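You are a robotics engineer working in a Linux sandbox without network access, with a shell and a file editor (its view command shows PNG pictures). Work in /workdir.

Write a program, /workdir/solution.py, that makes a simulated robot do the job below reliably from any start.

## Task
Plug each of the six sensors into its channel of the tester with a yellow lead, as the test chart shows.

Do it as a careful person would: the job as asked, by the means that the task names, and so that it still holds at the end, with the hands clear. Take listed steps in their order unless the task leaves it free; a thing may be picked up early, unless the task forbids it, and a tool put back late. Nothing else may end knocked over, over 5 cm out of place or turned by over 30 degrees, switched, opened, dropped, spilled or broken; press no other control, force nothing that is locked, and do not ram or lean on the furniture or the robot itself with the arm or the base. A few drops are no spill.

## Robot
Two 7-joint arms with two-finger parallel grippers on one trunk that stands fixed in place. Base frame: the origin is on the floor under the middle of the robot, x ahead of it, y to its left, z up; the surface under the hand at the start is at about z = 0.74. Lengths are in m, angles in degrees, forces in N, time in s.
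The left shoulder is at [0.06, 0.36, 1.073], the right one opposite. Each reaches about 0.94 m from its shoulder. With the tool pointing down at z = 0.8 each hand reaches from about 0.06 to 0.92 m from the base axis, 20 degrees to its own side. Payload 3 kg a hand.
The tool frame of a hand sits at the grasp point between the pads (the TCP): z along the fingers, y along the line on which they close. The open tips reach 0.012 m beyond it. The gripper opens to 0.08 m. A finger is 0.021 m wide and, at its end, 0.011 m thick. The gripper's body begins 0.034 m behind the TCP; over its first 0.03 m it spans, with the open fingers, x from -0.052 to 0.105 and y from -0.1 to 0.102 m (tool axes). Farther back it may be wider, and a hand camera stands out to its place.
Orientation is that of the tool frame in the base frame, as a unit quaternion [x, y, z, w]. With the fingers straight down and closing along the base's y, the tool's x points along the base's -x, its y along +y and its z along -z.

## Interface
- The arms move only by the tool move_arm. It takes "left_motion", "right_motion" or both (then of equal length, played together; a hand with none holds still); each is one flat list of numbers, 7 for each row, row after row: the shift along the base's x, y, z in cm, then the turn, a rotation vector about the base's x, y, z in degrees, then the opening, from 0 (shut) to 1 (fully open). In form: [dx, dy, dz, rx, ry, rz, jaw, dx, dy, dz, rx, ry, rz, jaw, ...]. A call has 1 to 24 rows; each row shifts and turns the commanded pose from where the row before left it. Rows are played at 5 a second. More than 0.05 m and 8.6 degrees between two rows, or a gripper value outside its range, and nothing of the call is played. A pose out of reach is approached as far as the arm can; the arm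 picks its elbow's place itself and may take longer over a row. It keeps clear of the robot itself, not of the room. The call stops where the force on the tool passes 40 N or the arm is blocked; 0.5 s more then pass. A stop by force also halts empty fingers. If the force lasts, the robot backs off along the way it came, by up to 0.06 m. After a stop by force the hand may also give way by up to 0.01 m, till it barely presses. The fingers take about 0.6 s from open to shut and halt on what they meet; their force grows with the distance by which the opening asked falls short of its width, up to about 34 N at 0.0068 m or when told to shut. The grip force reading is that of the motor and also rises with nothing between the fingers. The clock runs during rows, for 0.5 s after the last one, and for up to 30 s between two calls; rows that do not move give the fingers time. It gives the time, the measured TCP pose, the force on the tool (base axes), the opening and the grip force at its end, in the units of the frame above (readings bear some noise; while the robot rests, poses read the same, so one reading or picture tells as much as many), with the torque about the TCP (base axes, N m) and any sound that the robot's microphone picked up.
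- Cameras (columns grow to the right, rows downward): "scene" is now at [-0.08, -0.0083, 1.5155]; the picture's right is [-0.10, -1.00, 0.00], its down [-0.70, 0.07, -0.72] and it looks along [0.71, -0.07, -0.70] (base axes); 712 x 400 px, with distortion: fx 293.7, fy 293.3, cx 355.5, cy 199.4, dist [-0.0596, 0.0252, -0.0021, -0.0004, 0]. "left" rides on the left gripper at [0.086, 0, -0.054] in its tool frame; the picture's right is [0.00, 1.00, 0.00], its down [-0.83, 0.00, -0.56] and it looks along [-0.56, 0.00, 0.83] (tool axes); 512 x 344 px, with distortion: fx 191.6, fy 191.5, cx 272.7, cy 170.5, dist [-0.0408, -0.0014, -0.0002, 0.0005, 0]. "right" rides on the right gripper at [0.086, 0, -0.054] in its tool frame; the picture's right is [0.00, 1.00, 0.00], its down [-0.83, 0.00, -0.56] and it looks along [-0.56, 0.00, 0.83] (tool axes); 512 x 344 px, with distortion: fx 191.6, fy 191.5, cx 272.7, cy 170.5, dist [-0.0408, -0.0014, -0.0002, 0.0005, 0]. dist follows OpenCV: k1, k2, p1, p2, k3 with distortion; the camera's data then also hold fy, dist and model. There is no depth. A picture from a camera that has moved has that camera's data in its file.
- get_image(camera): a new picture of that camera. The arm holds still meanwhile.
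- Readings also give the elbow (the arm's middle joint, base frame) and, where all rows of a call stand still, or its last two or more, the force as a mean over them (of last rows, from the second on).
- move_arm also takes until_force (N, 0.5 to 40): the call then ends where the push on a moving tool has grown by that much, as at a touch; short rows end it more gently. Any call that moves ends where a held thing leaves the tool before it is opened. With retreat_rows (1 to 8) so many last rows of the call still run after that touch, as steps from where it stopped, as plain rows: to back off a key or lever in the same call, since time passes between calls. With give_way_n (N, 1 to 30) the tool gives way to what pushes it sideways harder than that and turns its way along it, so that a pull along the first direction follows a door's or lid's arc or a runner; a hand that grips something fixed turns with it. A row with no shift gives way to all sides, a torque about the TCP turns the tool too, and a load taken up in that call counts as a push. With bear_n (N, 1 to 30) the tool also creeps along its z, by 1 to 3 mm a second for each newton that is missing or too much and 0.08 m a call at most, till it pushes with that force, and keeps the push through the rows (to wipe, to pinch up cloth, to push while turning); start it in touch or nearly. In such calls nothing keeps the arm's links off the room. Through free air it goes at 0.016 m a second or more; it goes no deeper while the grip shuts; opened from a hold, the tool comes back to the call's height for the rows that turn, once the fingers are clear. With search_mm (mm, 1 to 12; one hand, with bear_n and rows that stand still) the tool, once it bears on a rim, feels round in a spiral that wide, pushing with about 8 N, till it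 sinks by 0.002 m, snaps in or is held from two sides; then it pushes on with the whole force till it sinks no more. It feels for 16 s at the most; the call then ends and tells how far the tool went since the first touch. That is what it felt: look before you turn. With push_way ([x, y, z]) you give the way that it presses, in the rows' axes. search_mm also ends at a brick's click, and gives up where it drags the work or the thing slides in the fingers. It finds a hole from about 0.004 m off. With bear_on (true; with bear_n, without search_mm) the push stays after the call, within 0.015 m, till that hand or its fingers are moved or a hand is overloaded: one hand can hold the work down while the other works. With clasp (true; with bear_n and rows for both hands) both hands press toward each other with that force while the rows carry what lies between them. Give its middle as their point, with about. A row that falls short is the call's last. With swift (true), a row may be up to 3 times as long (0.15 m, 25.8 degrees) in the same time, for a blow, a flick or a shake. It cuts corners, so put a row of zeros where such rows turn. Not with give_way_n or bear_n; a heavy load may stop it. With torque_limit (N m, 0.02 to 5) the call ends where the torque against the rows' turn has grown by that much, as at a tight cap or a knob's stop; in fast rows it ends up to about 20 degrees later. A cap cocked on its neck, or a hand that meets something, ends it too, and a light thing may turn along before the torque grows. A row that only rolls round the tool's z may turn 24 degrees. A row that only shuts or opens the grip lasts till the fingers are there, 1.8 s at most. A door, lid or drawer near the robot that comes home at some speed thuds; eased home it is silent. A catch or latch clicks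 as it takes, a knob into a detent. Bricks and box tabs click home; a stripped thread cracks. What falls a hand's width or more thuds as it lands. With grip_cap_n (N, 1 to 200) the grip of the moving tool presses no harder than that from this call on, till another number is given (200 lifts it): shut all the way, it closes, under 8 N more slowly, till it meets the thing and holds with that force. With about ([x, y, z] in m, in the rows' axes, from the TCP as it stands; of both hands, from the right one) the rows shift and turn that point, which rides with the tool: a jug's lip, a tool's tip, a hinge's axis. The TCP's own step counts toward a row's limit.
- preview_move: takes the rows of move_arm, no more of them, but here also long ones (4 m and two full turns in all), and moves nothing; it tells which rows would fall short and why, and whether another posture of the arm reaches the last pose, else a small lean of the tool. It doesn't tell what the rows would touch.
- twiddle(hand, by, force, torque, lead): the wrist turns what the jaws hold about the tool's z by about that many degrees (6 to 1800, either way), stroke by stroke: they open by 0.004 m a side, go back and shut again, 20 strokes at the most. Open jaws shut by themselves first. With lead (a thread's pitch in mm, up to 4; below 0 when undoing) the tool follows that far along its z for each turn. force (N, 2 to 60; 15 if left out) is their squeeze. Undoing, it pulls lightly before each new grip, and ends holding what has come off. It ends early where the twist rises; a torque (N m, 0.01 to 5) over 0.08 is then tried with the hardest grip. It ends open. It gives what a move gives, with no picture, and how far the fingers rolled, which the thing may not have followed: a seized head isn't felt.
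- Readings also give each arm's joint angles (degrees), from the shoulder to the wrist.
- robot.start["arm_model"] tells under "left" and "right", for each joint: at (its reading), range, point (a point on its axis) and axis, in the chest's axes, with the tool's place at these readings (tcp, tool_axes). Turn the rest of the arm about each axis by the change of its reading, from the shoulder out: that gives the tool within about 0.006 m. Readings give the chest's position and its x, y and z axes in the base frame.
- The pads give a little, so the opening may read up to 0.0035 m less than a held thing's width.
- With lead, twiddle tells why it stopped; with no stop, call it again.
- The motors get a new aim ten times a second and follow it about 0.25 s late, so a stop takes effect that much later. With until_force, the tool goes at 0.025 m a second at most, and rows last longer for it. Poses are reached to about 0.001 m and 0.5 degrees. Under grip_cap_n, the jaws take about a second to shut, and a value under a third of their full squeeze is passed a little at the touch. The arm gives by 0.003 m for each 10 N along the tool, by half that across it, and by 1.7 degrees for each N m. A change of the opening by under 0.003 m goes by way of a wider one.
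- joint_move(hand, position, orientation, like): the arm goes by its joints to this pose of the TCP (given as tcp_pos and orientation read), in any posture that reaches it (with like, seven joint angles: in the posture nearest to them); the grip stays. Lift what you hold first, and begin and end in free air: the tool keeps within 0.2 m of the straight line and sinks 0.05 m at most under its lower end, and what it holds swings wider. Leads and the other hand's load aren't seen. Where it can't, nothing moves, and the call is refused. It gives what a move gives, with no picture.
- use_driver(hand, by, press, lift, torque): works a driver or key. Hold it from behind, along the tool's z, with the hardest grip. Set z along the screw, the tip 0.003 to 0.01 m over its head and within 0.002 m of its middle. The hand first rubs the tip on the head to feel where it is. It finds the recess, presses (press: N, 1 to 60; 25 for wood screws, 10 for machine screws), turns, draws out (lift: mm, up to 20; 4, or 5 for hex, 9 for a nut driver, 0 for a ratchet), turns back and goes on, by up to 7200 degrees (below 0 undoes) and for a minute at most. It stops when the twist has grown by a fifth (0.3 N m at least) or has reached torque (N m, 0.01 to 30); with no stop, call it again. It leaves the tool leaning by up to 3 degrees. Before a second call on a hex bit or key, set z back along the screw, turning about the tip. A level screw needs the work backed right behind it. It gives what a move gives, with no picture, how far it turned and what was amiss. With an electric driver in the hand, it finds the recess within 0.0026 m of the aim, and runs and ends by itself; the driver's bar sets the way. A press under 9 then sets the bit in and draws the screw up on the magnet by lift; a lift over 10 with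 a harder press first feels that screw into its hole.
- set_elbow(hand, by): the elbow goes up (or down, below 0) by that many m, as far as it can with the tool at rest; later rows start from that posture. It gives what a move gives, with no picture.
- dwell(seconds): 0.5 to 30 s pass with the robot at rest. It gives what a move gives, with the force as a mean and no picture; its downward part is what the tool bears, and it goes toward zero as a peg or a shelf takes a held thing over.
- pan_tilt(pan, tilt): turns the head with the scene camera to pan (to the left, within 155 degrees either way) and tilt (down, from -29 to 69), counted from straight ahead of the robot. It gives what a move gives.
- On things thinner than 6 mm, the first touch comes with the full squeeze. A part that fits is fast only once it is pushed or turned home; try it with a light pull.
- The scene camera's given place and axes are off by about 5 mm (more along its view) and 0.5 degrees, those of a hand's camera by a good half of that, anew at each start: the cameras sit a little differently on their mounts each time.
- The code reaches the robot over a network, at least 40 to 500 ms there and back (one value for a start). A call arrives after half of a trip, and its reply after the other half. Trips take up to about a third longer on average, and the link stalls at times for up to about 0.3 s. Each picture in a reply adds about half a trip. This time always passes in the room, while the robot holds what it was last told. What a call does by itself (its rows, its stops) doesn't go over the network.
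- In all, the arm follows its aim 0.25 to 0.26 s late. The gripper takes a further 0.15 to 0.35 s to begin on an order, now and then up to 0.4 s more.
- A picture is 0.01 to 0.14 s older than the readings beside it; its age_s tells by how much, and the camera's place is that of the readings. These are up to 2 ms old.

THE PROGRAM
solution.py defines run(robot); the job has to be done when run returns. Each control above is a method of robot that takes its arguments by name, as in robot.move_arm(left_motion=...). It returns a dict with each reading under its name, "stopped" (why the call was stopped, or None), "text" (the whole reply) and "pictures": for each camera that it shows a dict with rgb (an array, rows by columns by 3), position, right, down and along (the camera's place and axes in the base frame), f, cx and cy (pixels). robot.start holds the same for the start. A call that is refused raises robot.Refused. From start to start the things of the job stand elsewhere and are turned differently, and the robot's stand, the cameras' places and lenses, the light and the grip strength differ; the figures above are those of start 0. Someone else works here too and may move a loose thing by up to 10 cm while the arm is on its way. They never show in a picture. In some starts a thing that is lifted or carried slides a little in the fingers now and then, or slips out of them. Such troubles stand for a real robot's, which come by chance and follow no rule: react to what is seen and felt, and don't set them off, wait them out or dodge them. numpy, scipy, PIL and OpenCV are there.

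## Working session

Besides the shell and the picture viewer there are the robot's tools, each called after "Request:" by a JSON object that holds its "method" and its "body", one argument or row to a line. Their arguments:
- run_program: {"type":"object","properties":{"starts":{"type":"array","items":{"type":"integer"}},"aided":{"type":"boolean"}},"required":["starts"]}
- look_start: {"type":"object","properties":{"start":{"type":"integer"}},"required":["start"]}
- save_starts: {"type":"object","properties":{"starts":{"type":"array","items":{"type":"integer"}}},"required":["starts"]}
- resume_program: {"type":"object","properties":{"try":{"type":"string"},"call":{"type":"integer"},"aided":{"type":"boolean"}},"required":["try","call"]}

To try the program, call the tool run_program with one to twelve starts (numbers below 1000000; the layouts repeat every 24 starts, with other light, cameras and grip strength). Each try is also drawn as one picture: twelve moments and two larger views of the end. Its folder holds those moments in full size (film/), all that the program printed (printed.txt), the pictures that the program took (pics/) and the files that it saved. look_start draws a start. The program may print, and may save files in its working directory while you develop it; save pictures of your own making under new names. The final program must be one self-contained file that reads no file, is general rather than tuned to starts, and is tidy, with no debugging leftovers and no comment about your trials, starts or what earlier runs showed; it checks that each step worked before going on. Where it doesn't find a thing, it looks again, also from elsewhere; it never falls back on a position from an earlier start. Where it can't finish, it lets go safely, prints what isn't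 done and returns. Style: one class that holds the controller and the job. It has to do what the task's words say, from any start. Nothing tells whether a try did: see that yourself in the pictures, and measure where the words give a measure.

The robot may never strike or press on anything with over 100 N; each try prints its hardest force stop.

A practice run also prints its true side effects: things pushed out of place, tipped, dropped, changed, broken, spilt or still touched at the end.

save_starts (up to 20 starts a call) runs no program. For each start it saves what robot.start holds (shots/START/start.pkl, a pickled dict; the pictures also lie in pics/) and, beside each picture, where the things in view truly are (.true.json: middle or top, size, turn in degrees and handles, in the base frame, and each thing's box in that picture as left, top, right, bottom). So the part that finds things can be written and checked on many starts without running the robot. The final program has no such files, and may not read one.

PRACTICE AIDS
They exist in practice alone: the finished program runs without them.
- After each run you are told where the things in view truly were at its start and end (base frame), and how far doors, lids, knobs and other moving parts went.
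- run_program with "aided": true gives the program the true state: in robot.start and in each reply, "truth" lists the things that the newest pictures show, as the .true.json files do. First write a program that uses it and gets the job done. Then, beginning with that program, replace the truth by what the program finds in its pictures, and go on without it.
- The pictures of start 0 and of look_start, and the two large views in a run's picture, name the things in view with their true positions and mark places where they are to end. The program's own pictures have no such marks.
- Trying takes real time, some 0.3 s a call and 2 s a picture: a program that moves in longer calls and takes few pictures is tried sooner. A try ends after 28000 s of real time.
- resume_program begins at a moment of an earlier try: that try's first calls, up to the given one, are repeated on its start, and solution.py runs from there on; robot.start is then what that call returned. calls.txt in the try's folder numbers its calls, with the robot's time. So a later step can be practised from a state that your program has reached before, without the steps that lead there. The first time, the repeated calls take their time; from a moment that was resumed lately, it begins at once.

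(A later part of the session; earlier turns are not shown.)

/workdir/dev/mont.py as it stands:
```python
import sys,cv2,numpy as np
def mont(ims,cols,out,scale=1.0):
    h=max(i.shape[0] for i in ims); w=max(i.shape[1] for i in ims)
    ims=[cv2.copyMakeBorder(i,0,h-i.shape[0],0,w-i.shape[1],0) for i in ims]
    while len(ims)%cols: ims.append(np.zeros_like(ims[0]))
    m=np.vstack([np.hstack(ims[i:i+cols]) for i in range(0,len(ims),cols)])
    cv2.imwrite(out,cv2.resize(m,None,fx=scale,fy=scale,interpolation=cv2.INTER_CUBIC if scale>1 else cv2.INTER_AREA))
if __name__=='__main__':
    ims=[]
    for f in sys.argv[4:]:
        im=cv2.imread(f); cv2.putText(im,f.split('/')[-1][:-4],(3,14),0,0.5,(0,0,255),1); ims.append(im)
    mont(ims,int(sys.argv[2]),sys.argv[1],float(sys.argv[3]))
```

```bash
cd /workdir/dev/p; cat 60_job.py
```

```text
    # ---- Steps

    @staticmethod
    def home(hand, yaw=90, tilt=14):
        return np.array([0.55, 0.35 * SIDE[hand], 1.1, yaw, tilt, 0])

    def park(self, hand):
        """Takes an empty hand back along its fingers, up and to its own side, and brings a strayed elbow back."""
        pose = self.pose(hand)
        if np.allclose(pose, self.home(hand), atol=(0.02, 0.02, 0.02, 3, 3, 3)):
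            return
        if self.jaw[hand] < 0.25:
            self.set_jaw(hand, 0.023)
        if pose[4] > 45 and pose[2] < 1.0:
            back = -heading(SIDE[hand] * pose[3])
            self.move({hand: self.shifted(hand, 0.06 * back + 0.012 * Z)}, step=0.015)
            self.move({hand: self.shifted(hand, 0.06 * back + max(0.95 - pose[2], 0) * Z)}, step=0.03)
        elif pose[2] < 0.93:
            self.move({hand: self.shifted(hand, (-0.02, 0, 0.95 - pose[2]))}, step=0.03)
        if not self.move({hand: self.home(hand)}) or np.abs(np.subtract(self.now[hand + "_joint angles"], HOME_JOINTS)).max() > 15:
            orientation = Rotation.from_matrix(self.tool_axes(hand, self.home(hand))).as_quat()
            self.take_reply(self.robot.joint_move(hand=hand, position=self.home(hand)[:3].tolist(),
                                                  orientation=orientation.tolist(), like=HOME_JOINTS))

    def survey(self):
        """Finds the sockets, reads the chart, and returns the pairs of sockets to wire."""
        self.go({hand: self.home(hand) for hand in HANDS})
        for x, y, z in ((0.56, 0.15, 1.02), (0.62, 0.2, 1.06), (0.5, 0.13, 1.08), (0.68, 0.13, 1.04)):
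            self.go({hand: (x, y * SIDE[hand], z, 0, 50) for hand in HANDS})
            views = [self.look(hand) for hand in HANDS]
            self.sockets = next((found for found in map(self.find_sockets, views) if found is not None), None)
            if self.sockets is not None:
                break
        else:
            raise RuntimeError("the tester and the sensors weren't found")
        for view in views:
            self.learn_table(view)
        front = self.look_with_both(-0.135, 0.125, 0.9, 0, FRONT_TILT)
        charts = [self.look_with_both(0.045, 0.125, 0.98, 0, 78)]
        self.go({hand: self.home(hand) for hand in HANDS})
        views += front + self.look_with_both(0.005, 0.22, 1.0, 90, 14)
        self.go({hand: self.home(hand, 180, 0) for hand in HANDS})
        self.go({hand: np.r_[self.beside(hand, 0, 0.33, 1.0), 260, 45] for hand in HANDS})
        sides = self.look_with_both(0.005, 0.26, 0.95, 270, SIDE_TILT)
        views += sides
        self.go({hand: self.home(hand, 180, 0) for hand in HANDS})
        for attempt in range(4):
            if self.adjust(views):
                for view in views + charts[-1]:
                    self.placed(view)
                chart, colours = self.read_chart(charts[-1]), self.read_sensors(views[:2] + front)
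                numbers, fit = self.read_channels(sides + front)
                self.note("read", chart, colours, numbers, fit)
                if chart and fit > 0.4 and set(colours) == set(chart):
                    return [(numbers.index(chart[colour]), 6 + k) for k, colour in enumerate(colours)]
            self.go({hand: self.home(hand) for hand in HANDS})
            front = self.look_with_both(-0.12, 0.125 + 0.02 * attempt, 0.93 + 0.02 * attempt, 0, 55)
            charts.append(self.look_with_both(0.03 - 0.03 * attempt, 0.125 + 0.02 * attempt, 1.0, 0, 72))
            views += front
        raise RuntimeError("the chart and the sensors couldn't be read")

    def plug_pose(self, hand, socket, grip, above):
        """The pose that holds the pin's end so far above a socket."""
        pose = np.r_[0, 0, 0, 270 if socket < 6 else 0, grip["tilt"], 0].astype(float)
        pose[:3] = self.sockets[socket] + above * Z - self.tool_axes(hand, pose) @ grip["tip"]
        return pose

    def misses(self, plug):
        return sum(np.linalg.norm(plug["centre"] - place) < 0.02 for place in self.missed)

    def plan_picks(self, hand, view, plugs, channel):
        """Ways to take these lying plugs, best first.

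        The camera leans over the cable, so that the plug can be stood upright later. The nearest lead goes first,
        by its farther plug: held so, its slack falls between the sensors and the tester.
        """
        fingers, body = self.hand_points(PICK_OPENING)
        filled = np.maximum(*self.tones(view))
        tilts = []
        for tilt in (SIDE_TILT, 68, 78, 88):
            grip = {"tilt": tilt, "tip": (0.033 * X - 0.0105 * Z) @ self.tool_axes(hand, (0, 0, 0, 180, tilt - 90, 0))}
            pose = self.plug_pose(hand, channel, grip, -SEAT_DEPTH)
            if not tilts or self.clearance(pose[:3] + body @ self.tool_axes(hand, pose).T).min() > 0.004:
                tilts.append(tilt)
        plans, far = [], self.far_plugs(hand, plugs)
        for index, plug in enumerate(plugs):
            centre, pin = plug["centre"], plug["pin"]
            aside = np.cross(pin, Z)
            lying = [(other["centre"], other["axes"], (0.0065, 0.0065, 0.02)) for other in plugs if other is not plug]
            landing = [grid(centre - 0.008 * pin + gap * aside, 0.012, 0.008, 0.002, pin, aside) for gap in (-0.019, 0.019)]
            cost = 20 * centre[0] + 6 * (index not in far) + 12 * sample(view, filled, landing).mean()
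            cost += 6 * max(0.85 - plug["score"], 0) + 3 * self.misses(plug)
            ways = []
            for tilt, skew, roll in itertools.product((*tilts, 110), (0, -10, 10, -20, 20), (0, -8, 8, -18, 18, -30, 30)):
                true = tilt in tilts and abs(roll) < 10
                yaw = wrap(SIDE[hand] * bearing(-pin) + skew - 118) + 118
                pose = np.r_[centre - 0.008 * pin + (0.0105 + 0.00016 * abs(roll)) * Z, yaw, tilt - 90, roll]
                ways.append((cost + 0.04 * abs(skew) + 0.02 * (tilt - SIDE_TILT) + 0.1 * abs(roll) + 8 * (not true), pose, true))
            for price, pose, true in sorted(ways, key=lambda way: way[0]):
                axes = self.tool_axes(hand, pose)
                if -46 < pose[3] < 282 and self.stretch(hand, pose[:3], axes) < 0.712:
                    tips, rest = pose[:3] + fingers @ axes.T, pose[:3] + body @ axes.T
                    if self.clearance(tips).min() > 0.004 and self.clearance(rest, self.obstacles() + lying).min() > 0.005 and rest[:, 2].min() > TABLE + 0.005:
                        plans.append((price, plug, pose, true))
                        break
        return sorted(plans, key=lambda plan: plan[0])

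    def pick(self, hand, channel):
        """Takes a lead off the table on this hand's side by one plug; tells whether there was one to take."""
        self.park(OTHER[hand])
        self.park(hand)
        self.jaw[hand] = 1.0
        for ahead, outward, height, tilt in ((0.005, 0.22, 1.0, 14), (0.06, 0.3, 1.03, 10), (-0.06, 0.1, 1.04, 14)):
            self.go({hand: np.r_[self.beside(hand, ahead, outward, height), 90, tilt]})
            view = self.look(hand)
            plugs = self.find_lying(view)
            plans = self.plan_picks(hand, view, plugs, channel)
            self.note("plans", [(round(c, 1), p["centre"][:2], round(p["score"], 2), q[3:].round(), t) for c, p, q, t in plans], len(plugs))
            for _, plug, pose, true in plans:
                if self.can_reach(hand, pose):
                    self.take_lying(hand, view, plug, pose, true)
                    return True
        return False

    def take_lying(self, hand, view, plug, pose, true):
        """Grips a lying plug and lifts it. After a miss the fingers come down before or behind it and slide into place."""
        centre, pin = plug["centre"], plug["pin"]
        axes = self.tool_axes(hand, pose)
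        back = -axes[:, 2] * (1, 1, 0)
        points = pose[:3] + np.vstack(self.hand_points(PICK_OPENING)) @ axes.T
        slides = np.outer(((0,), (0.045, -0.04), (-0.04, 0.045))[self.misses(plug) % 3], pin)
        slide = next((slide for slide in slides if self.clearance(points + slide).min() > 0.004), 0 * pin)
        self.missed.append(centre)
        self.jaw[hand] = PICK_OPENING / 0.08
        self.go({hand: pose + np.r_[0.03 * back + 0.13 * Z - 0.015 * X, 0, 0, 0]})
        self.go({hand: pose + np.r_[0.04 * Z, 0, 0, 0]}, step=0.025)
        seen, _, fit = self.fit_plug([view, self.look(hand)], centre, plug["axes"], LYING)
        self.note("relook", seen - centre, fit)
        if fit < 0.6:
            raise RuntimeError("the plug isn't where it was")
        centre, pose = seen, pose + np.r_[seen - centre, 0, 0, 0]
        self.go({hand: pose + np.r_[slide + 0.012 * Z, 0, 0, 0]}, step=0.012)
        if self.move({hand: pose + np.r_[slide, 0, 0, 0]}, step=0.0025, until_force=6) and slide.any():
            self.move({hand: pose}, step=0.005, until_force=6)
        self.note("down", slide, (self.pose(hand) - pose).round(4), self.now[hand + "_force"])
        if np.linalg.norm((self.pose(hand) - pose)[:3]) > 0.004:
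            raise RuntimeError("something is in the way of the fingers")
        if not self.shut_on_plug(hand, centre - PLUG_HALF * heading(SIDE[hand] * pose[3]), pose[4] + 90, true):
            self.set_jaw(hand, PICK_OPENING)
            raise RuntimeError("the fingers didn't get the plug")
        self.missed.clear()
        lifted = np.r_[pose[:3] + (min(0.78 - pose[0], 0), 0.05 * SIDE[hand], 0.2), pose[3], 0]
        self.go({hand: self.shifted(hand, 0.03 * Z)}, step=0.015)
        self.go({hand: lifted}, step=0.03)
        self.note_fault("lifted", hand)
        self.note_fault("untrue", hand)

    def hang_pose(self, hand, outward=0.18):
        """Where a hand holds a lead up; after a setback it shows the other plug turned differently."""
        extra = self.grip[hand]["tilt"] - SIDE_TILT
        yaw = (90, 105, 120, 140, 70)[self.setbacks % 5]
        return np.r_[0.66 - 0.0005 * extra, outward * SIDE[hand], 1.31 + 0.0007 * extra, yaw, 0]

    def lift_clear(self, hand):
        """Lifts the held lead high and over to this hand's side, with the other hand out of the way."""
        other, side = OTHER[hand], SIDE[hand]
        self.route, self.upper = [], hand
        pose = self.pose(hand)
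        if np.linalg.norm(pose[:3] - self.hang_pose(hand)[:3]) < 0.03:
            return
        self.park(other)
        if side * pose[1] < 0:
            self.go({other: self.shifted(other, (-0.04, -0.15 * side, 0))})
        if abs(pose[3] - 90) > 60 or side * pose[1] < 0:
            self.go({hand: (0.62, side * np.clip(side * pose[1], -0.15, 0.45), 1.27, *pose[3:5])}, step=0.025)
            self.go({hand: (0.62, 0.29 * side, 1.29, max(pose[3], 45), 0)}, step=0.03)

    def hang(self, hand):
        """Lets the held lead hang free on this hand's side and brings up the other hand."""
        other, side = OTHER[hand], SIDE[hand]
        self.lift_clear(hand)
        self.go({hand: self.hang_pose(hand, 0.29), other: (0.53, -0.12 * side, 1.02, 0, FRONT_TILT)}, step=0.035, least=18)
        self.note_fault("hung", hand)
        self.jaw[other] = 0.6
        self.go({hand: self.hang_pose(hand), other: (0.53, 0.2 * side, 0.98, 0, FRONT_TILT)}, least=18)

    def lay_down(self, hand):
        """Lays the hanging lead out on the table on this hand's side, to be taken by another plug next time."""
        self.park(OTHER[hand])
        tilt = min(self.grip[hand]["tilt"] - 90, 0)
        self.move({hand: np.r_[self.beside(hand, 0.01, 0.35, 1.25), 65, 0]}, step=0.03)
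        self.move({hand: np.r_[self.beside(hand, 0.04, 0.36, 1.05), 65, 0]}, step=0.02)
        self.move({hand: np.r_[self.beside(hand, -0.04, 0.24, TABLE + 0.06), 65, tilt]}, step=0.02)
        self.move({hand: self.shifted(hand, -0.042 * Z)}, step=0.005, until_force=6)
        self.missed += [self.pose(hand)[:3] * (1, 1, 0) + TABLE * Z] * 3
        self.set_jaw(hand, 0.03)

    def watch_hanging(self, hand, expected):
        """Waits till the hanging plug is still; returns a view of it and where that shows it."""
        spots = []
        for seconds in (5, *(1.5, 1.9, 2.3) * 7):
            self.take_reply(self.robot.dwell(seconds=seconds))
            view = self.look(hand)
            spots = [*spots[-2:], self.spot_hanging(view, expected)]
            found = [spot for spot in spots if spot is not None]
            if len(spots) == 3 and not found:
                break
            if len(found) == 3 and np.ptp(found, axis=0).max() < 0.005:
                return view, found[-1]
        return None

    def catch(self, hand, tilt):
        """Takes the plug that hangs from the other hand, coming from the front."""
        holder = OTHER[hand]
        side = SIDE[holder]
        expected = np.r_[self.pose(holder)[:2], HANG_HEIGHT] + 0.07 * heading(side * self.pose(holder)[3])
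        for place in ((0.53, 0.2, 0.98), (0.5, 0.25, 1.0), (0.5, 0.14, 0.96)):
            if np.linalg.norm(self.pose(hand)[:3] - np.multiply(place, (1, side, 1))) > 0.01:
                self.go({hand: (place[0], place[1] * side, place[2], 0, FRONT_TILT)})
            seen = self.watch_hanging(hand, expected)
            if seen:
                break
        else:
            raise RuntimeError("the hanging plug wasn't found")
        view, spot = seen
        self.go({hand: np.r_[spot + (-0.075, -0.09 * side, 0.005), 0, FRONT_TILT]})
        near = self.look(hand)
        centre, axes, fit = self.locate_hanging([view, near], spot)
        self.note("hanging", centre, wrap(bearing(axes[:, 0]), 90), fit, axes[:, 2])
        tangled = self.tangled(near, centre)
        if fit > 0.6 and not tangled:
            yaw = np.clip(wrap(SIDE[hand] * bearing(axes[:, 0]) + 11.5, 90) - 11.5, -35, 12)
            self.go({hand: self.catch_pose(hand, centre, axes[:, 2], yaw, tilt, 0.055)[0]})
            front = self.look(hand)
            centre, axes, fit = self.locate_hanging([near, front], centre)
            self.note("hanging", centre, wrap(bearing(axes[:, 0]), 90), fit, axes[:, 2])
            tangled = self.tangled(front, centre)
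            pose, tip, upright = self.catch_pose(hand, centre, axes[:, 2], yaw, tilt, 0.005)
            if fit > 0.78 and not tangled and 53 < upright < 88:
                self.go({hand: pose}, step=0.015)
                if self.shut_on_plug(hand, tip, upright):
                    self.note_held(hand)
                    return
            self.let_go(hand)
        self.note("tangled", tangled)
        if tangled or self.setbacks == 5:
            self.lay_down(holder)
        raise RuntimeError("a second lead came up with the held one" if tangled else "the hanging plug wasn't caught")

    @staticmethod
    def catch_pose(hand, centre, pin, yaw, tilt, short):
        """The pose so far short of a hanging plug, its pin's end once the fingers have squared it, and its upright tilt."""
        approach = heading(SIDE[hand] * yaw)
        lean = np.degrees(np.arctan2(pin @ approach, -pin[2]))
        swing = turn(np.cross(approach, Z), lean)
        tilt = np.clip(tilt + lean, tilt, 92)
        return np.r_[centre + swing @ (GRIP_HEIGHT * Z - short * approach), yaw, tilt, 0], centre - swing @ (PLUG_HALF * Z), tilt - lean

    def let_go(self, hand):
        self.set_jaw(hand, 0.048)
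        self.go({hand: self.shifted(hand, -0.08 * heading(SIDE[hand] * self.pose(hand)[3]))}, step=0.025)

    def swap(self):
        """With a plug in each hand, lowers the upper hand and raises the lower one to its own side."""
        first, second = self.upper, OTHER[self.upper]
        side = SIDE[first]
        tilt, other_tilt = self.grip[first]["tilt"], self.grip[second]["tilt"]
        for a, b in (((0.64, 0.26 * side, 1.22, 45, 30), (0.6, 0.08 * side, 1.0, 0, other_tilt)),
                     ((0.6, 0.16 * side, 1.14, 0, min(tilt, 75)), (0.6, -0.12 * side, 1.14, 0, other_tilt)),
                     ((0.6, -0.06 * side, 1.0, 0, min(tilt, 75)), (0.64, -0.24 * side, 1.23, 45, 30)),
                     ((0.63, -0.24 * side, 0.96, 0, min(tilt, 75)), self.hang_pose(second))):
            self.go({first: a, second: b}, step=0.03)
        self.upper = second

    def carry(self, channel, sensor):
        """Brings the upper hand's plug over the channel; the lower hand waits on the inner side, so the slack falls there."""
        top, low = self.upper, OTHER[self.upper]
        side, tilt = SIDE[top], self.grip[top]["tilt"]
        over = self.plug_pose(top, channel, self.grip[top], 0)
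        wait = np.r_[self.sockets[sensor][0] - 0.03, self.sockets[channel][1] - 0.04 * side, self.sockets[sensor][2], 0, FRONT_TILT, 0]
        self.route = [{hand: self.pose(hand) for hand in HANDS}]
        for a, b in (((0.66, 0.26 * side, 1.27, 235, 0), (0.6, 0.22 * side, 0.96, 0, FRONT_TILT)),
                     ((0.66, 0.29 * side, 1.25, 270, tilt), (0.6, 0.22 * side, 0.96, 0, FRONT_TILT)),
                     ((0.74, 0.27 * side, 1.22, 270, tilt), (0.6, 0.22 * side, 1.02, 0, FRONT_TILT)),
                     (over + (-0.01, 0.03 * side, 0.235, 0, 0, 0), wait + (-0.01, 0, 0.2, 0, 0, 0)),
                     (over + (0, 0, 0.04, 0, 0, 0), wait + (0, 0, 0.11, 0, 0, 0))):
            self.route.append({top: a, low: b})
            self.go(self.route[-1], step=0.04)
            self.note_fault("top%d" % len(self.route), top)
            self.note_fault("low%d" % len(self.route), low)

    def carry_back(self):
        while self.route:
            self.go(self.route[-1], step=0.03)
            self.route.pop()

    def plug_in(self, hand, socket):
        """Seats the held plug: brushes cables off the socket with the pin, feels for the hole and pushes till it snaps."""
        grip = self.grip[hand]
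        way = heading(SIDE[hand] * self.plug_pose(hand, socket, grip, 0)[3])

        def at(along, above, aside=0.0):
            return self.plug_pose(hand, socket, grip, above) + np.r_[along * way + aside * np.cross(Z, way), 0, 0, 0]

        self.note_held(hand)
        if socket >= 6:
            self.go({hand: at(-0.05, 0.075)}, step=0.03)
            self.go({hand: at(-0.05, 0.005)}, step=0.02)
        for attempt, (miss, sweep) in enumerate(((0, 0), (0, 0), (0, 1), (0.005, -1), (-0.005, 0))):
            height = 0.002 if attempt else 0.004
            if socket >= 6 or attempt:
                brush = ((0, 0.016 * sweep), (0, -0.012 * sweep)) if sweep else ((-0.018, 0), (0.012, 0))
                for along, aside in brush:
                    self.move({hand: at(miss + along, height, aside)}, step=0.008, until_force=8)
            else:
                self.go({hand: at(0, 0.012)}, step=0.015)
            self.move({hand: at(miss, height)}, step=0.006)
            self.settle(hand, at(miss, height))
            snaps = self.heard.count("snap")
            self.hold_still(hand, 3, bear_n=16, search_mm=6, push_way=[0, 0, -1])
            if self.heard.count("snap") == snaps and -0.014 < self.pose(hand)[2] - at(0, 0)[2] < -0.002:
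                self.hold_still(hand, 6, bear_n=24, push_way=[0, 0, -1])
            went = (self.pose(hand) - at(0, 0))[:3]
            self.note("insert", hand, socket, attempt, self.heard.count("snap") - snaps, (went * 1000).round(1))
            if self.heard.count("snap") > snaps and np.linalg.norm(went[:2]) < 0.02:
                self.seated[socket] = hand
                self.set_jaw(hand, 0.023)
                self.park(hand)
                return
            self.move({hand: np.r_[self.pose(hand)[:2], at(0, 0.02)[2:]]}, step=0.01)
            if -0.014 < went[2] < -0.004 and 0.002 < abs(went @ way) < 0.014:
                # The pin sank in beside its aim without a snap, so the plug sits aslant in the fingers.
                grip["tip"] = grip["tip"] - (went @ way) * way @ self.tool_axes(hand, at(0, 0))
                grip["tilt"] = np.clip(grip["tilt"] + np.degrees(went @ way / 0.028), 50, 90)
            self.go({hand: at(0 if sweep else -0.018, 0.012)}, step=0.01)
        grip["true"] = False
        self.go({hand: at(0, 0.07)}, step=0.02)
        raise RuntimeError("a plug doesn't go in")

    def unplug(self, socket):
        """Takes hold of a seated plug with the hand that put it in and pulls it out."""
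        hand = self.seated[socket]
        other = OTHER[hand]
        yaw, tilt = (270, SIDE_TILT) if socket < 6 else (0, FRONT_TILT)
        back = -heading(SIDE[hand] * yaw)
        pose, tip, _ = self.catch_pose(hand, self.sockets[socket] + (PLUG_HALF - SEAT_DEPTH) * Z, -Z, yaw, tilt, 0.005)
        if self.grip[other]:
            self.go({other: self.route[-1][other]}, step=0.02)
        else:
            self.park(other)
        self.park(hand)
        self.jaw[hand] = 0.026 / 0.08
        if socket < 6:
            self.go({hand: self.home(hand, yaw, tilt)})
        self.go({hand: pose + np.r_[0.12 * back + 0.13 * Z, 0, 0, 0]})
        self.go({hand: pose + np.r_[0.05 * back + 0.012 * Z, 0, 0, 0]}, step=0.025)
        self.move({hand: pose}, step=0.008, until_force=10)
        self.settle(hand, pose)
        if not self.shut_on_plug(hand, tip, tilt):
            raise RuntimeError("a seated plug can't be gripped")
        pops = self.heard.count("pop")
        for _ in range(3):
            if self.move({hand: pose + (0, 0, 0.03, 0, 0, 0)}, step=0.004):
                break
        else:
            self.set_jaw(hand, 0.023)
            raise RuntimeError("a seated plug doesn't come out")
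        del self.seated[socket]
        if self.heard.count("pop") > pops:
            self.heard.remove("pop")

    # ---- Job

    def advance(self, channel, sensor):
        """Does the next step of one connection, from whatever state the lead is in."""
        top = "left" if channel < 3 else "right"
        low = OTHER[top]
        holders = [hand for hand in HANDS if self.grip[hand]]
        plugged = [socket for socket in (channel, sensor) if socket in self.seated]
        self.note("== advance", channel, sensor, holders, plugged, self.upper, self.grip)
        if plugged == [channel] and holders == [low] and self.grip[low]["true"]:
            self.note_fault("after", low)
            self.plug_in(low, sensor)
        elif plugged:
            self.unplug(plugged[0])
        elif not holders:
            if not self.pick(top, channel) and not self.pick(low, channel):
                raise RuntimeError("no lead lies within reach")
        elif len(holders) == 1:
            self.hang(holders[0])
            self.catch(OTHER[holders[0]], FRONT_TILT if holders[0] == top else SIDE_TILT)
        elif self.route:
            self.carry_back()
        elif not self.grip[OTHER[self.upper]]["true"]:
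            self.let_go(OTHER[self.upper])
        elif self.upper != top or not self.grip[top]["true"]:
            self.swap()
        else:
            self.carry(channel, sensor)
            self.plug_in(top, channel)

    def connect(self, channel, sensor):
        self.setbacks = 0
        self.note_connect()
        while not (channel in self.seated and sensor in self.seated):
            try:
                self.advance(channel, sensor)
            except RuntimeError as trouble:
                self.note("!! setback", trouble)
                self.setbacks += 1
                if self.setbacks > 12:
                    raise
        self.route = []

    def check_sockets(self):
        """Looks at the sockets from both sides and forgets the plugs that have come out."""
        views = self.look_with_both(-0.12, 0.14, 1.0, 0, 55)
        self.go({hand: self.home(hand) for hand in HANDS})
        for socket in list(self.seated):
            bare = any(self.sight_socket(view, socket, 0.003) is not None for view in views)
            plug = max(self.plug_score(view, self.sockets[[socket]] + 0.0155 * Z, -Z, (0.027, 0.03))[0] for view in views)
            self.note("check", socket, bare, plug)
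            if bare and plug < 0.4:
                del self.seated[socket]
        self.heard.clear()

    def next_pair(self, pairs):
        """The innermost open connection that a hand can still get at from the tester's side."""
        for channel, sensor in sorted(pairs, key=lambda pair: (abs(pair[0] - 2.5), -pair[0])):
            outer = range(channel) if channel < 3 else range(channel + 1, 6)
            if not {channel, sensor} <= set(self.seated) and not set(outer) & set(self.seated):
                return channel, sensor
        return None

    def leave(self):
        """Lays down what the hands hold and takes them clear."""
        if all(self.grip.values()):
            self.carry_back()
            self.let_go(OTHER[self.upper])
        for hand in HANDS:
            if self.grip[hand] and self.route:
                self.move({hand: np.r_[0.6, self.pose(hand)[1], 0.9, 0, FRONT_TILT]}, step=0.02)
                self.move({hand: self.shifted(hand, -0.1 * Z)}, step=0.01, until_force=8)
                self.set_jaw(hand, 0.03)
            elif self.grip[hand]:
                self.lift_clear(hand)
                self.lay_down(hand)
        for hand in HANDS:
            self.park(hand)

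    def clear_hands(self):
        """Tries to leave in good order; failing that, opens the hands where they are and draws them back."""
        for attempt in range(4):
            try:
                if attempt > 1:
                    for hand in HANDS:
                        self.set_jaw(hand, 0.03)
                self.leave()
                return
            except (RuntimeError, self.robot.Refused) as trouble:
                print(f"While clearing the hands: {trouble}")

    def run(self):
        pairs = []
        try:
            pairs = self.survey()
            for _ in range(9):
                pair = self.next_pair(pairs)
                if not pair:
                    break
                self.connect(*pair)
                if "pop" in self.heard or not self.next_pair(pairs):
                    self.check_sockets()
        except (RuntimeError, self.robot.Refused) as trouble:
            print(f"Stopped: {trouble}")
            self.clear_hands()
        left = [sensor - 5 for channel, sensor in pairs if not {channel, sensor} <= set(self.seated)]
        if left or not pairs:
            print("Not connected, counted from the left: sensors", *(left or range(1, 7)))
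        else:
            print("All six sensors are connected.")


def run(robot):
    Wiring(robot).run()
```

```bash
cd /workdir/dev/p; cat 40_plugs.py 50_room.py
```

```text
    # ---- Plugs

    def learn_table(self, view):
        points = grid(self.beside(view["camera"], 0, 0.28, TABLE), 0.1, 0.1, 0.005)
        self.table_colour[view["camera"]] = np.median(sample(view, view["rgb"], points), (0, 1))

    def tones(self, view):
        """Two images from 0 to 1: how black and how yellow a view is, next to the table."""
        if "black" not in view:
            rgb = cv2.GaussianBlur(view["rgb"], None, 0.5) / np.float32(self.table_colour[view["camera"]])
            red, green, blue = rgb.transpose(2, 0, 1)
            level = rgb.max(-1)
            around = np.clip(cv2.medianBlur(np.uint8(np.clip(level * 100, 0, 255)), 71) / np.float32(100), 0.7, 1.15)
            view["black"] = np.clip((0.75 - level / around) / 0.3, 0, 1)
            yellow = (np.minimum(red, 1.3 * green) - blue) / (red + 0.15)
            view["yellow"] = np.clip((yellow - 0.5 * cv2.morphologyEx(yellow, cv2.MORPH_OPEN, np.ones((21, 21))) - 0.1) / 0.45, 0, 1)
        return view["black"], view["yellow"]

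    def plug_score(self, view, centres, pins, cable):
        """How well plugs with these centres and pin directions explain a view; cable lists where the lead must show."""
        black, yellow = self.tones(view)
        centres, pins = np.broadcast_arrays(centres, pins)
        sides = unit(np.cross(pins, centres - view["place"]))

        def mean(image, alongs, asides):
            return np.mean([sample(view, image, centres + a * pins + b * sides) for a in alongs for b in asides], 0)

        body = mean(black, (-0.011, -0.001, 0.008), (-0.004, 0.004)) * 0.75 + mean(black, (-0.019,), (0,)) * 0.25
        around = mean(black, (-0.008, 0.006), (-0.014, 0.014)) + mean(black, (0.024, 0.03), (-0.005, 0.005))
        return np.minimum(body - 0.6 * around, 1.2 * mean(yellow, -np.array(cable), (0,)))

    def plug_misfit(self, view, pixels, centre, axes):
        """What is left of the black and the yellow at these pixels once the plug is drawn over them."""
        def outline(corners):
            hull = cv2.convexHull(np.float32(to_pixels(view, centre + corners @ axes.T)))[:, 0]
            edges = np.roll(hull, -1, 0) - hull
            normals = edges[:, ::-1] * [1, -1] / (np.linalg.norm(edges, axis=1)[:, None] + 1e-9)
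            return 0.5 - 0.5 * np.tanh((pixels @ normals.T - (hull * normals).sum(1)).max(1) / 0.8)

        body, boot, cable = outline(BODY), outline(BOOT), outline(CABLE)
        black, yellow = (image[pixels[:, 1], pixels[:, 0]] for image in self.tones(view))
        dark = np.maximum(body, boot) * (1 - cable)
        return np.r_[black - dark, yellow - cable], np.r_[dark, cable]

    def fit_plug(self, views, centre, axes, freedom):
        """Refines a plug's centre and axes (z along the pin); freedom gives the leeway in mm and degrees of the base frame."""
        def pose(x):
            return centre + x[:3] / 1000, turn(x[3:], 1) @ axes

        freedom = np.asarray(freedom, float)
        patches = []
        for view in views:
            mask = np.zeros(view["rgb"].shape[:2], np.uint8)
            ends = to_pixels(view, centre + np.outer([-0.032, 0.008], axes[:, 2])).round().astype(int)
            width = 0.03 * view["f"] / ((centre - view["place"]) @ view["axes"][:, 2])
            cv2.line(mask, *map(tuple, ends.tolist()), 1, int(np.clip(width, 5, 80)))
            patches.append(np.argwhere(mask)[:, ::-1])
        x = np.zeros(6)

        def misfit(x):
            return np.concatenate([self.plug_misfit(v, p, *pose(x))[0] for v, p in zip(views, patches)] + [x / freedom])

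        def slopes(x):
            return np.column_stack([(misfit(x + step) - misfit(x - step)) / (2 * step.sum()) for step in np.diag([0.2] * 3 + [1.0] * 3)])

        x = least_squares(misfit, x, slopes, max_nfev=15, xtol=1e-3, ftol=1e-4).x
        fits = []
        for view, pixels in zip(views, patches):
            left, drawn = self.plug_misfit(view, pixels, *pose(x))
            fits.append(1 - (np.abs(left) * drawn).sum() / drawn.sum() if drawn.sum() > 20 else 0.0)
        return (*pose(x), min(fits))

    def find_lying(self, view):
        """The plugs that lie on the table on the side of this view's hand."""
        points = grid(self.beside(view["camera"], 0.03, 0.27, TABLE + BODY_HALF), 0.27, 0.32, 0.0015)
        black = cv2.blur(sample(view, self.tones(view)[0], points), (5, 5))
        centres = points[(black > 0.55) & (self.clearance(points) > 0.004)]
        if not len(centres):
            return []
        around = sample(view, view["rgb"], centres[:, None] + 0.02 * np.array([heading(a) for a in range(0, 360, 20)]))
        around = around / self.table_colour[view["camera"]]
        centres = centres[((np.ptp(around, axis=-1) < 0.22 * around.max(-1)) & (around.max(-1) > 0.62)).mean(1) > 0.35]
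        if not len(centres):
            return []
        pins = np.array([heading(a) for a in range(0, 360, 5)])
        score = self.plug_score(view, centres[:, None], pins, (0.029, 0.034, 0.039, 0.044))
        best, plugs = score.max(1), []
        while best.max() > 0.55:
            k = best.argmax()
            pin = pins[score[k].argmax()]
            centre, axes, fit = self.fit_plug([view], centres[k], np.column_stack([Z, np.cross(pin, Z), pin]), LYING)
            if fit > 0.6 and all(np.linalg.norm(centre - plug["centre"]) > 0.011 for plug in plugs):
                plugs.append({"centre": centre, "axes": axes, "pin": axes[:, 2], "score": best[k]})
            offsets = centres - centres[k]
            best[(np.abs(offsets @ pin) < 0.026) & (np.abs(np.cross(offsets, pin)[:, 2]) < 0.01)] = 0
        return plugs

    def spot_hanging(self, view, expected):
        """Where a view shows a plug that hangs near this place, taken to be at that height."""
        points = grid(expected, 0.13, 0.13, 0.002).reshape(-1, 3)
        points = points[sample(view, self.tones(view)[0], points) > 0.6]
        if not len(points):
            return None
        pins = unit([(a, b, -1) for a in (-0.25, 0, 0.25) for b in np.linspace(-0.3, 0.3, 9)])
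        score = self.plug_score(view, points[:, None], pins, (0.03, 0.037, 0.044, 0.052, 0.06)).max(1)
        score -= 1.5 * np.linalg.norm(points - expected, axis=1)
        self.note("spot", score.max(), points[score.argmax()])
        return points[score.argmax()] if score.max() > 0.45 else None

    def locate_hanging(self, views, spot):
        """Centre, axes and fit of a hanging plug that the first view shows in the direction of spot."""
        line = spot + np.arange(-0.06, 0.06, 0.001)[:, None] * unit(spot - views[0]["place"])
        pins = unit([(a, b, -1) for a in np.linspace(-0.6, 0.6, 11) for b in np.linspace(-0.6, 0.6, 11)])
        score = sum(self.plug_score(view, line[:, None], pins, (0.028, 0.032, 0.036)) for view in views) - 0.3 * pins[:, 2]
        place, pin = np.unravel_index(ndimage.uniform_filter1d(score, 5, axis=0).argmax(), score.shape)
        axes = Rotation.align_vectors(pins[[pin]], [-Z])[0].as_matrix() @ FLIP
        centre, axes, _ = self.fit_plug(views, line[place], axes, HANGING)
        fits = [self.fit_plug(views, centre, axes @ turn(Z, roll), HANGING) for roll in (-20, 20)]
        return max(fits, key=lambda fit: fit[2])

    def tangled(self, view, centre):
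        """Whether a second cable hangs beside or below a hanging plug, or a hitch has shortened its own."""
        aside = unit(np.cross(Z, centre - view["place"]))

        def cables(height, half_height, half_width):
            face = sample(view, self.tones(view)[1], grid(centre + height * Z, half_height, half_width, 0.0005, -Z, aside))
            thick = ndimage.binary_opening(face > 0.6, np.ones((9, 5)))
            return (np.diff(thick.astype(int), prepend=0) > 0).sum(1)

        above, below = cables(0.055, 0.02, 0.1), cables(-0.025, 0.045, 0.035)
        self.note("tangle", (above > 1).sum(), (above > 0).sum(), (below > 0).mean())
        short = centre[2] > HANG_HEIGHT + 0.03 and self.setbacks < 5
        return short or (above > 1).sum() > 0.72 * (above > 0).sum() or (below > 0).mean() > 0.85

    @staticmethod
    def far_plugs(hand, plugs):
        """Which of these lying plugs have the other end of their lead beside them, toward the robot."""
        def gap(pair):
            far, near = (plugs[k] for k in pair)
            beside = far["centre"] + LEAD_WIDTH * SIDE[hand] * np.cross(far["pin"], Z)
            return np.linalg.norm(near["centre"] - beside) + 0.03 * np.linalg.norm(near["pin"] - far["pin"])

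        pairs = []
        for pair in sorted(itertools.permutations(range(len(plugs)), 2), key=gap):
            if gap(pair) < 0.035 and not any(set(pair) & set(other) for other in pairs):
                pairs.append(pair)
        return [far for far, _ in pairs]

    # ---- Room

    def beside(self, hand, ahead, outward, height):
        """A point given from the middle between tester and sensors, outward to this hand's side."""
        middle = self.sockets.mean(0)
        return np.array([middle[0] + ahead, middle[1] + SIDE[hand] * outward, height])

    def obstacles(self):
        """Boxes (middle, axes, half sizes) around the tester, the sensors, the seated plugs and the chart."""
        along = unit(self.sockets[5] - self.sockets[0])
        axes = np.column_stack([np.cross(Z, along), -along, Z])
        boxes = [(self.sockets[:6].mean(0) + axes @ (0.022, 0, -0.031), axes, (0.051, 0.148, 0.031)),
                 (self.sockets[6:].mean(0) - 0.031 * Z, axes, (0.013, 0.133, 0.031)),
                 (self.sockets[6:].mean(0) - 0.054 * Z, axes, (0.024, 0.152, 0.008)), self.board]
        return boxes + [(self.sockets[k] + 0.025 * Z, axes, (0.008, 0.008, 0.025)) for k in self.seated]

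    def clearance(self, points, boxes=None):
        gaps = [np.linalg.norm(np.maximum(np.abs((points - middle) @ axes) - half, 0), axis=-1)
                for middle, axes, half in boxes or self.obstacles()]
        return np.min(gaps, 0)

    @staticmethod
    def hand_points(opening):
        """Points on the fingers and on the rest of a hand, in its tool frame."""
        fingers = [(x, s * (opening / 2 + y), z) for x in (-0.0105, 0.0105) for s in (-1, 1)
                   for y, z in ((0, 0.012), (0.009, 0.012), (0.014, -0.008), (0.026, -0.03))]
        body = [(x, y, z) for x in (-0.032, 0, 0.032) for y in np.linspace(-0.1, 0.1, 15) for z in (-0.034, -0.065, -0.1)]
        body += [(x, y, z) for x, z, half in ((-0.052, -0.045, 0.04), (0.098, -0.048, 0.015), (0.105, -0.07, 0.015)) for y in (-half, 0, half)]
        body += [(*(0.055 * heading(a)[:2]), z) for a in range(0, 360, 30) for z in (-0.12, -0.17, -0.22)]
        return np.array(fingers), np.array(body)

    @staticmethod
    def stretch(hand, point, axes):
        """How far the wrist is from the shoulder with the tool at this pose."""
        arm = point - 0.207 * axes[:, 2] - (0.06, 0.36 * SIDE[hand], 1.073)
        along = arm @ axes[:, 2]
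        return np.hypot(along, np.linalg.norm(arm - along * axes[:, 2]) - 0.088)
```

```bash
cd /workdir; ls runs | tail -20; for d in runs/030_*; do echo $d; ls $d | head -8; done; cat dev/mq.py dev/sm2.py dev/build.py dev/ed.py
```

```text
026_start2048
027_start2043
028_start2046
028_start2070
028_start2071
028_start2094
028_start2095
028_start3007
029_start2046
029_start2070
029_start2071
029_start2094
029_start2095
029_start3007
030_start2118
030_start2119
030_start2142
030_start2143
030_start2166
030_start2167
runs/030_start2118
calls.txt
film
film.png
log.txt
p000.pkl
p001.pkl
p002.pkl
p003.pkl
runs/030_start2119
calls.txt
film
film.png
log.txt
p000.pkl
p001.pkl
p002.pkl
p003.pkl
runs/030_start2142
calls.txt
film
film.png
log.txt
p000.pkl
p001.pkl
p002.pkl
p003.pkl
runs/030_start2143
calls.txt
film
film.png
log.txt
p000.pkl
p001.pkl
p002.pkl
p003.pkl
runs/030_start2166
calls.txt
film
film.png
log.txt
p000.pkl
p001.pkl
p002.pkl
p003.pkl
runs/030_start2167
calls.txt
film
film.png
log.txt
p000.pkl
p001.pkl
p002.pkl
p003.pkl
import sys,pickle,cv2,glob
sys.path.insert(0,'dev')
from mont import mont
ims=[]
for r in sys.argv[1].split(','):
  d=glob.glob('runs/%s'%r)[0]
  for n in sys.argv[4:]:
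    im=pickle.load(open(f'{d}/{n}.pkl','rb'))[0]['rgb'][:,:,::-1].copy(); cv2.putText(im,r+' '+n,(3,14),0,0.5,(0,0,255),1); ims.append(im)
mont(ims,int(sys.argv[2]),'v/a.png',float(sys.argv[3]))
import glob,re,sys
for d in sorted(glob.glob('/workdir/runs/'+sys.argv[1])):
    print('==',d[-14:],open(d+'/printed.txt').read().strip().split('\n')[-1][:100] if glob.glob(d+'/printed.txt') else '')
    for l in open(d+'/log.txt'):
        m=re.search(r'insert \w+ \d+ (\d+) (\d+) \[(.*?)\]',l)
        if m:
            v=list(map(float,m[3].split()))
            if m[1]!='0' or m[2]!='1' or max(map(abs,v[:2]))>2.5: print('  ',l.strip()[:150])
        elif '!!' in l or 'thud' in l or 'pop' in l or re.search(r'blocked|40 N|force passed|fell short',l): print('  ',l.strip()[:220])
        elif 'HELD' in l:
            m=re.search(r'\[(.*?)\] tilt (\d+)',l); v=list(map(float,m[1].split()))
            if max(map(abs,v))<20 and (int(m[2])>5 or max(map(abs,v[:2]))>2.5): print('  ',l.strip()[:150])
        elif ' down [' in l and not re.search(r'down \[ ?-?0\. +-?0\. +-?0\.\]',l): print('  ',l.strip()[:150])
import sys,re,glob
final='final' in sys.argv
parts=sorted(glob.glob('/workdir/dev/p/*.py'))
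src=''.join(open(p).read() for p in parts if not(final and 'debug' in p))
if final: src=re.sub(r'(?m)^\s*self\.note\w*\(.*\n','',src)
for a in sys.argv[1:]:
    if a.startswith('F='): src=src.replace('FAULTS = []','FAULTS = %r'%[x or None for x in a[2:].split(',')])
compile(src,'solution.py','exec')
open('/workdir/solution.py','w').write(src); print(len(src.split('\n')),'lines')
def sub(f,a,b):
    f='/workdir/dev/p/'+f; s=open(f).read(); assert s.count(a)==1,(f,a,s.count(a)); open(f,'w').write(s.replace(a,b))
def func(f,name,new):
    import re
    f='/workdir/dev/p/'+f; s=open(f).read()
    m=re.search(r'(?ms)^    def %s\(.*?(?=^    (?:def |@|# ----)|^def |\Z)'%name,s); assert m,name
    open(f,'w').write(s[:m.start()]+new.strip('\n')+'\n\n'+s[m.end():])
P='40_plugs.py'; J='60_job.py'
```

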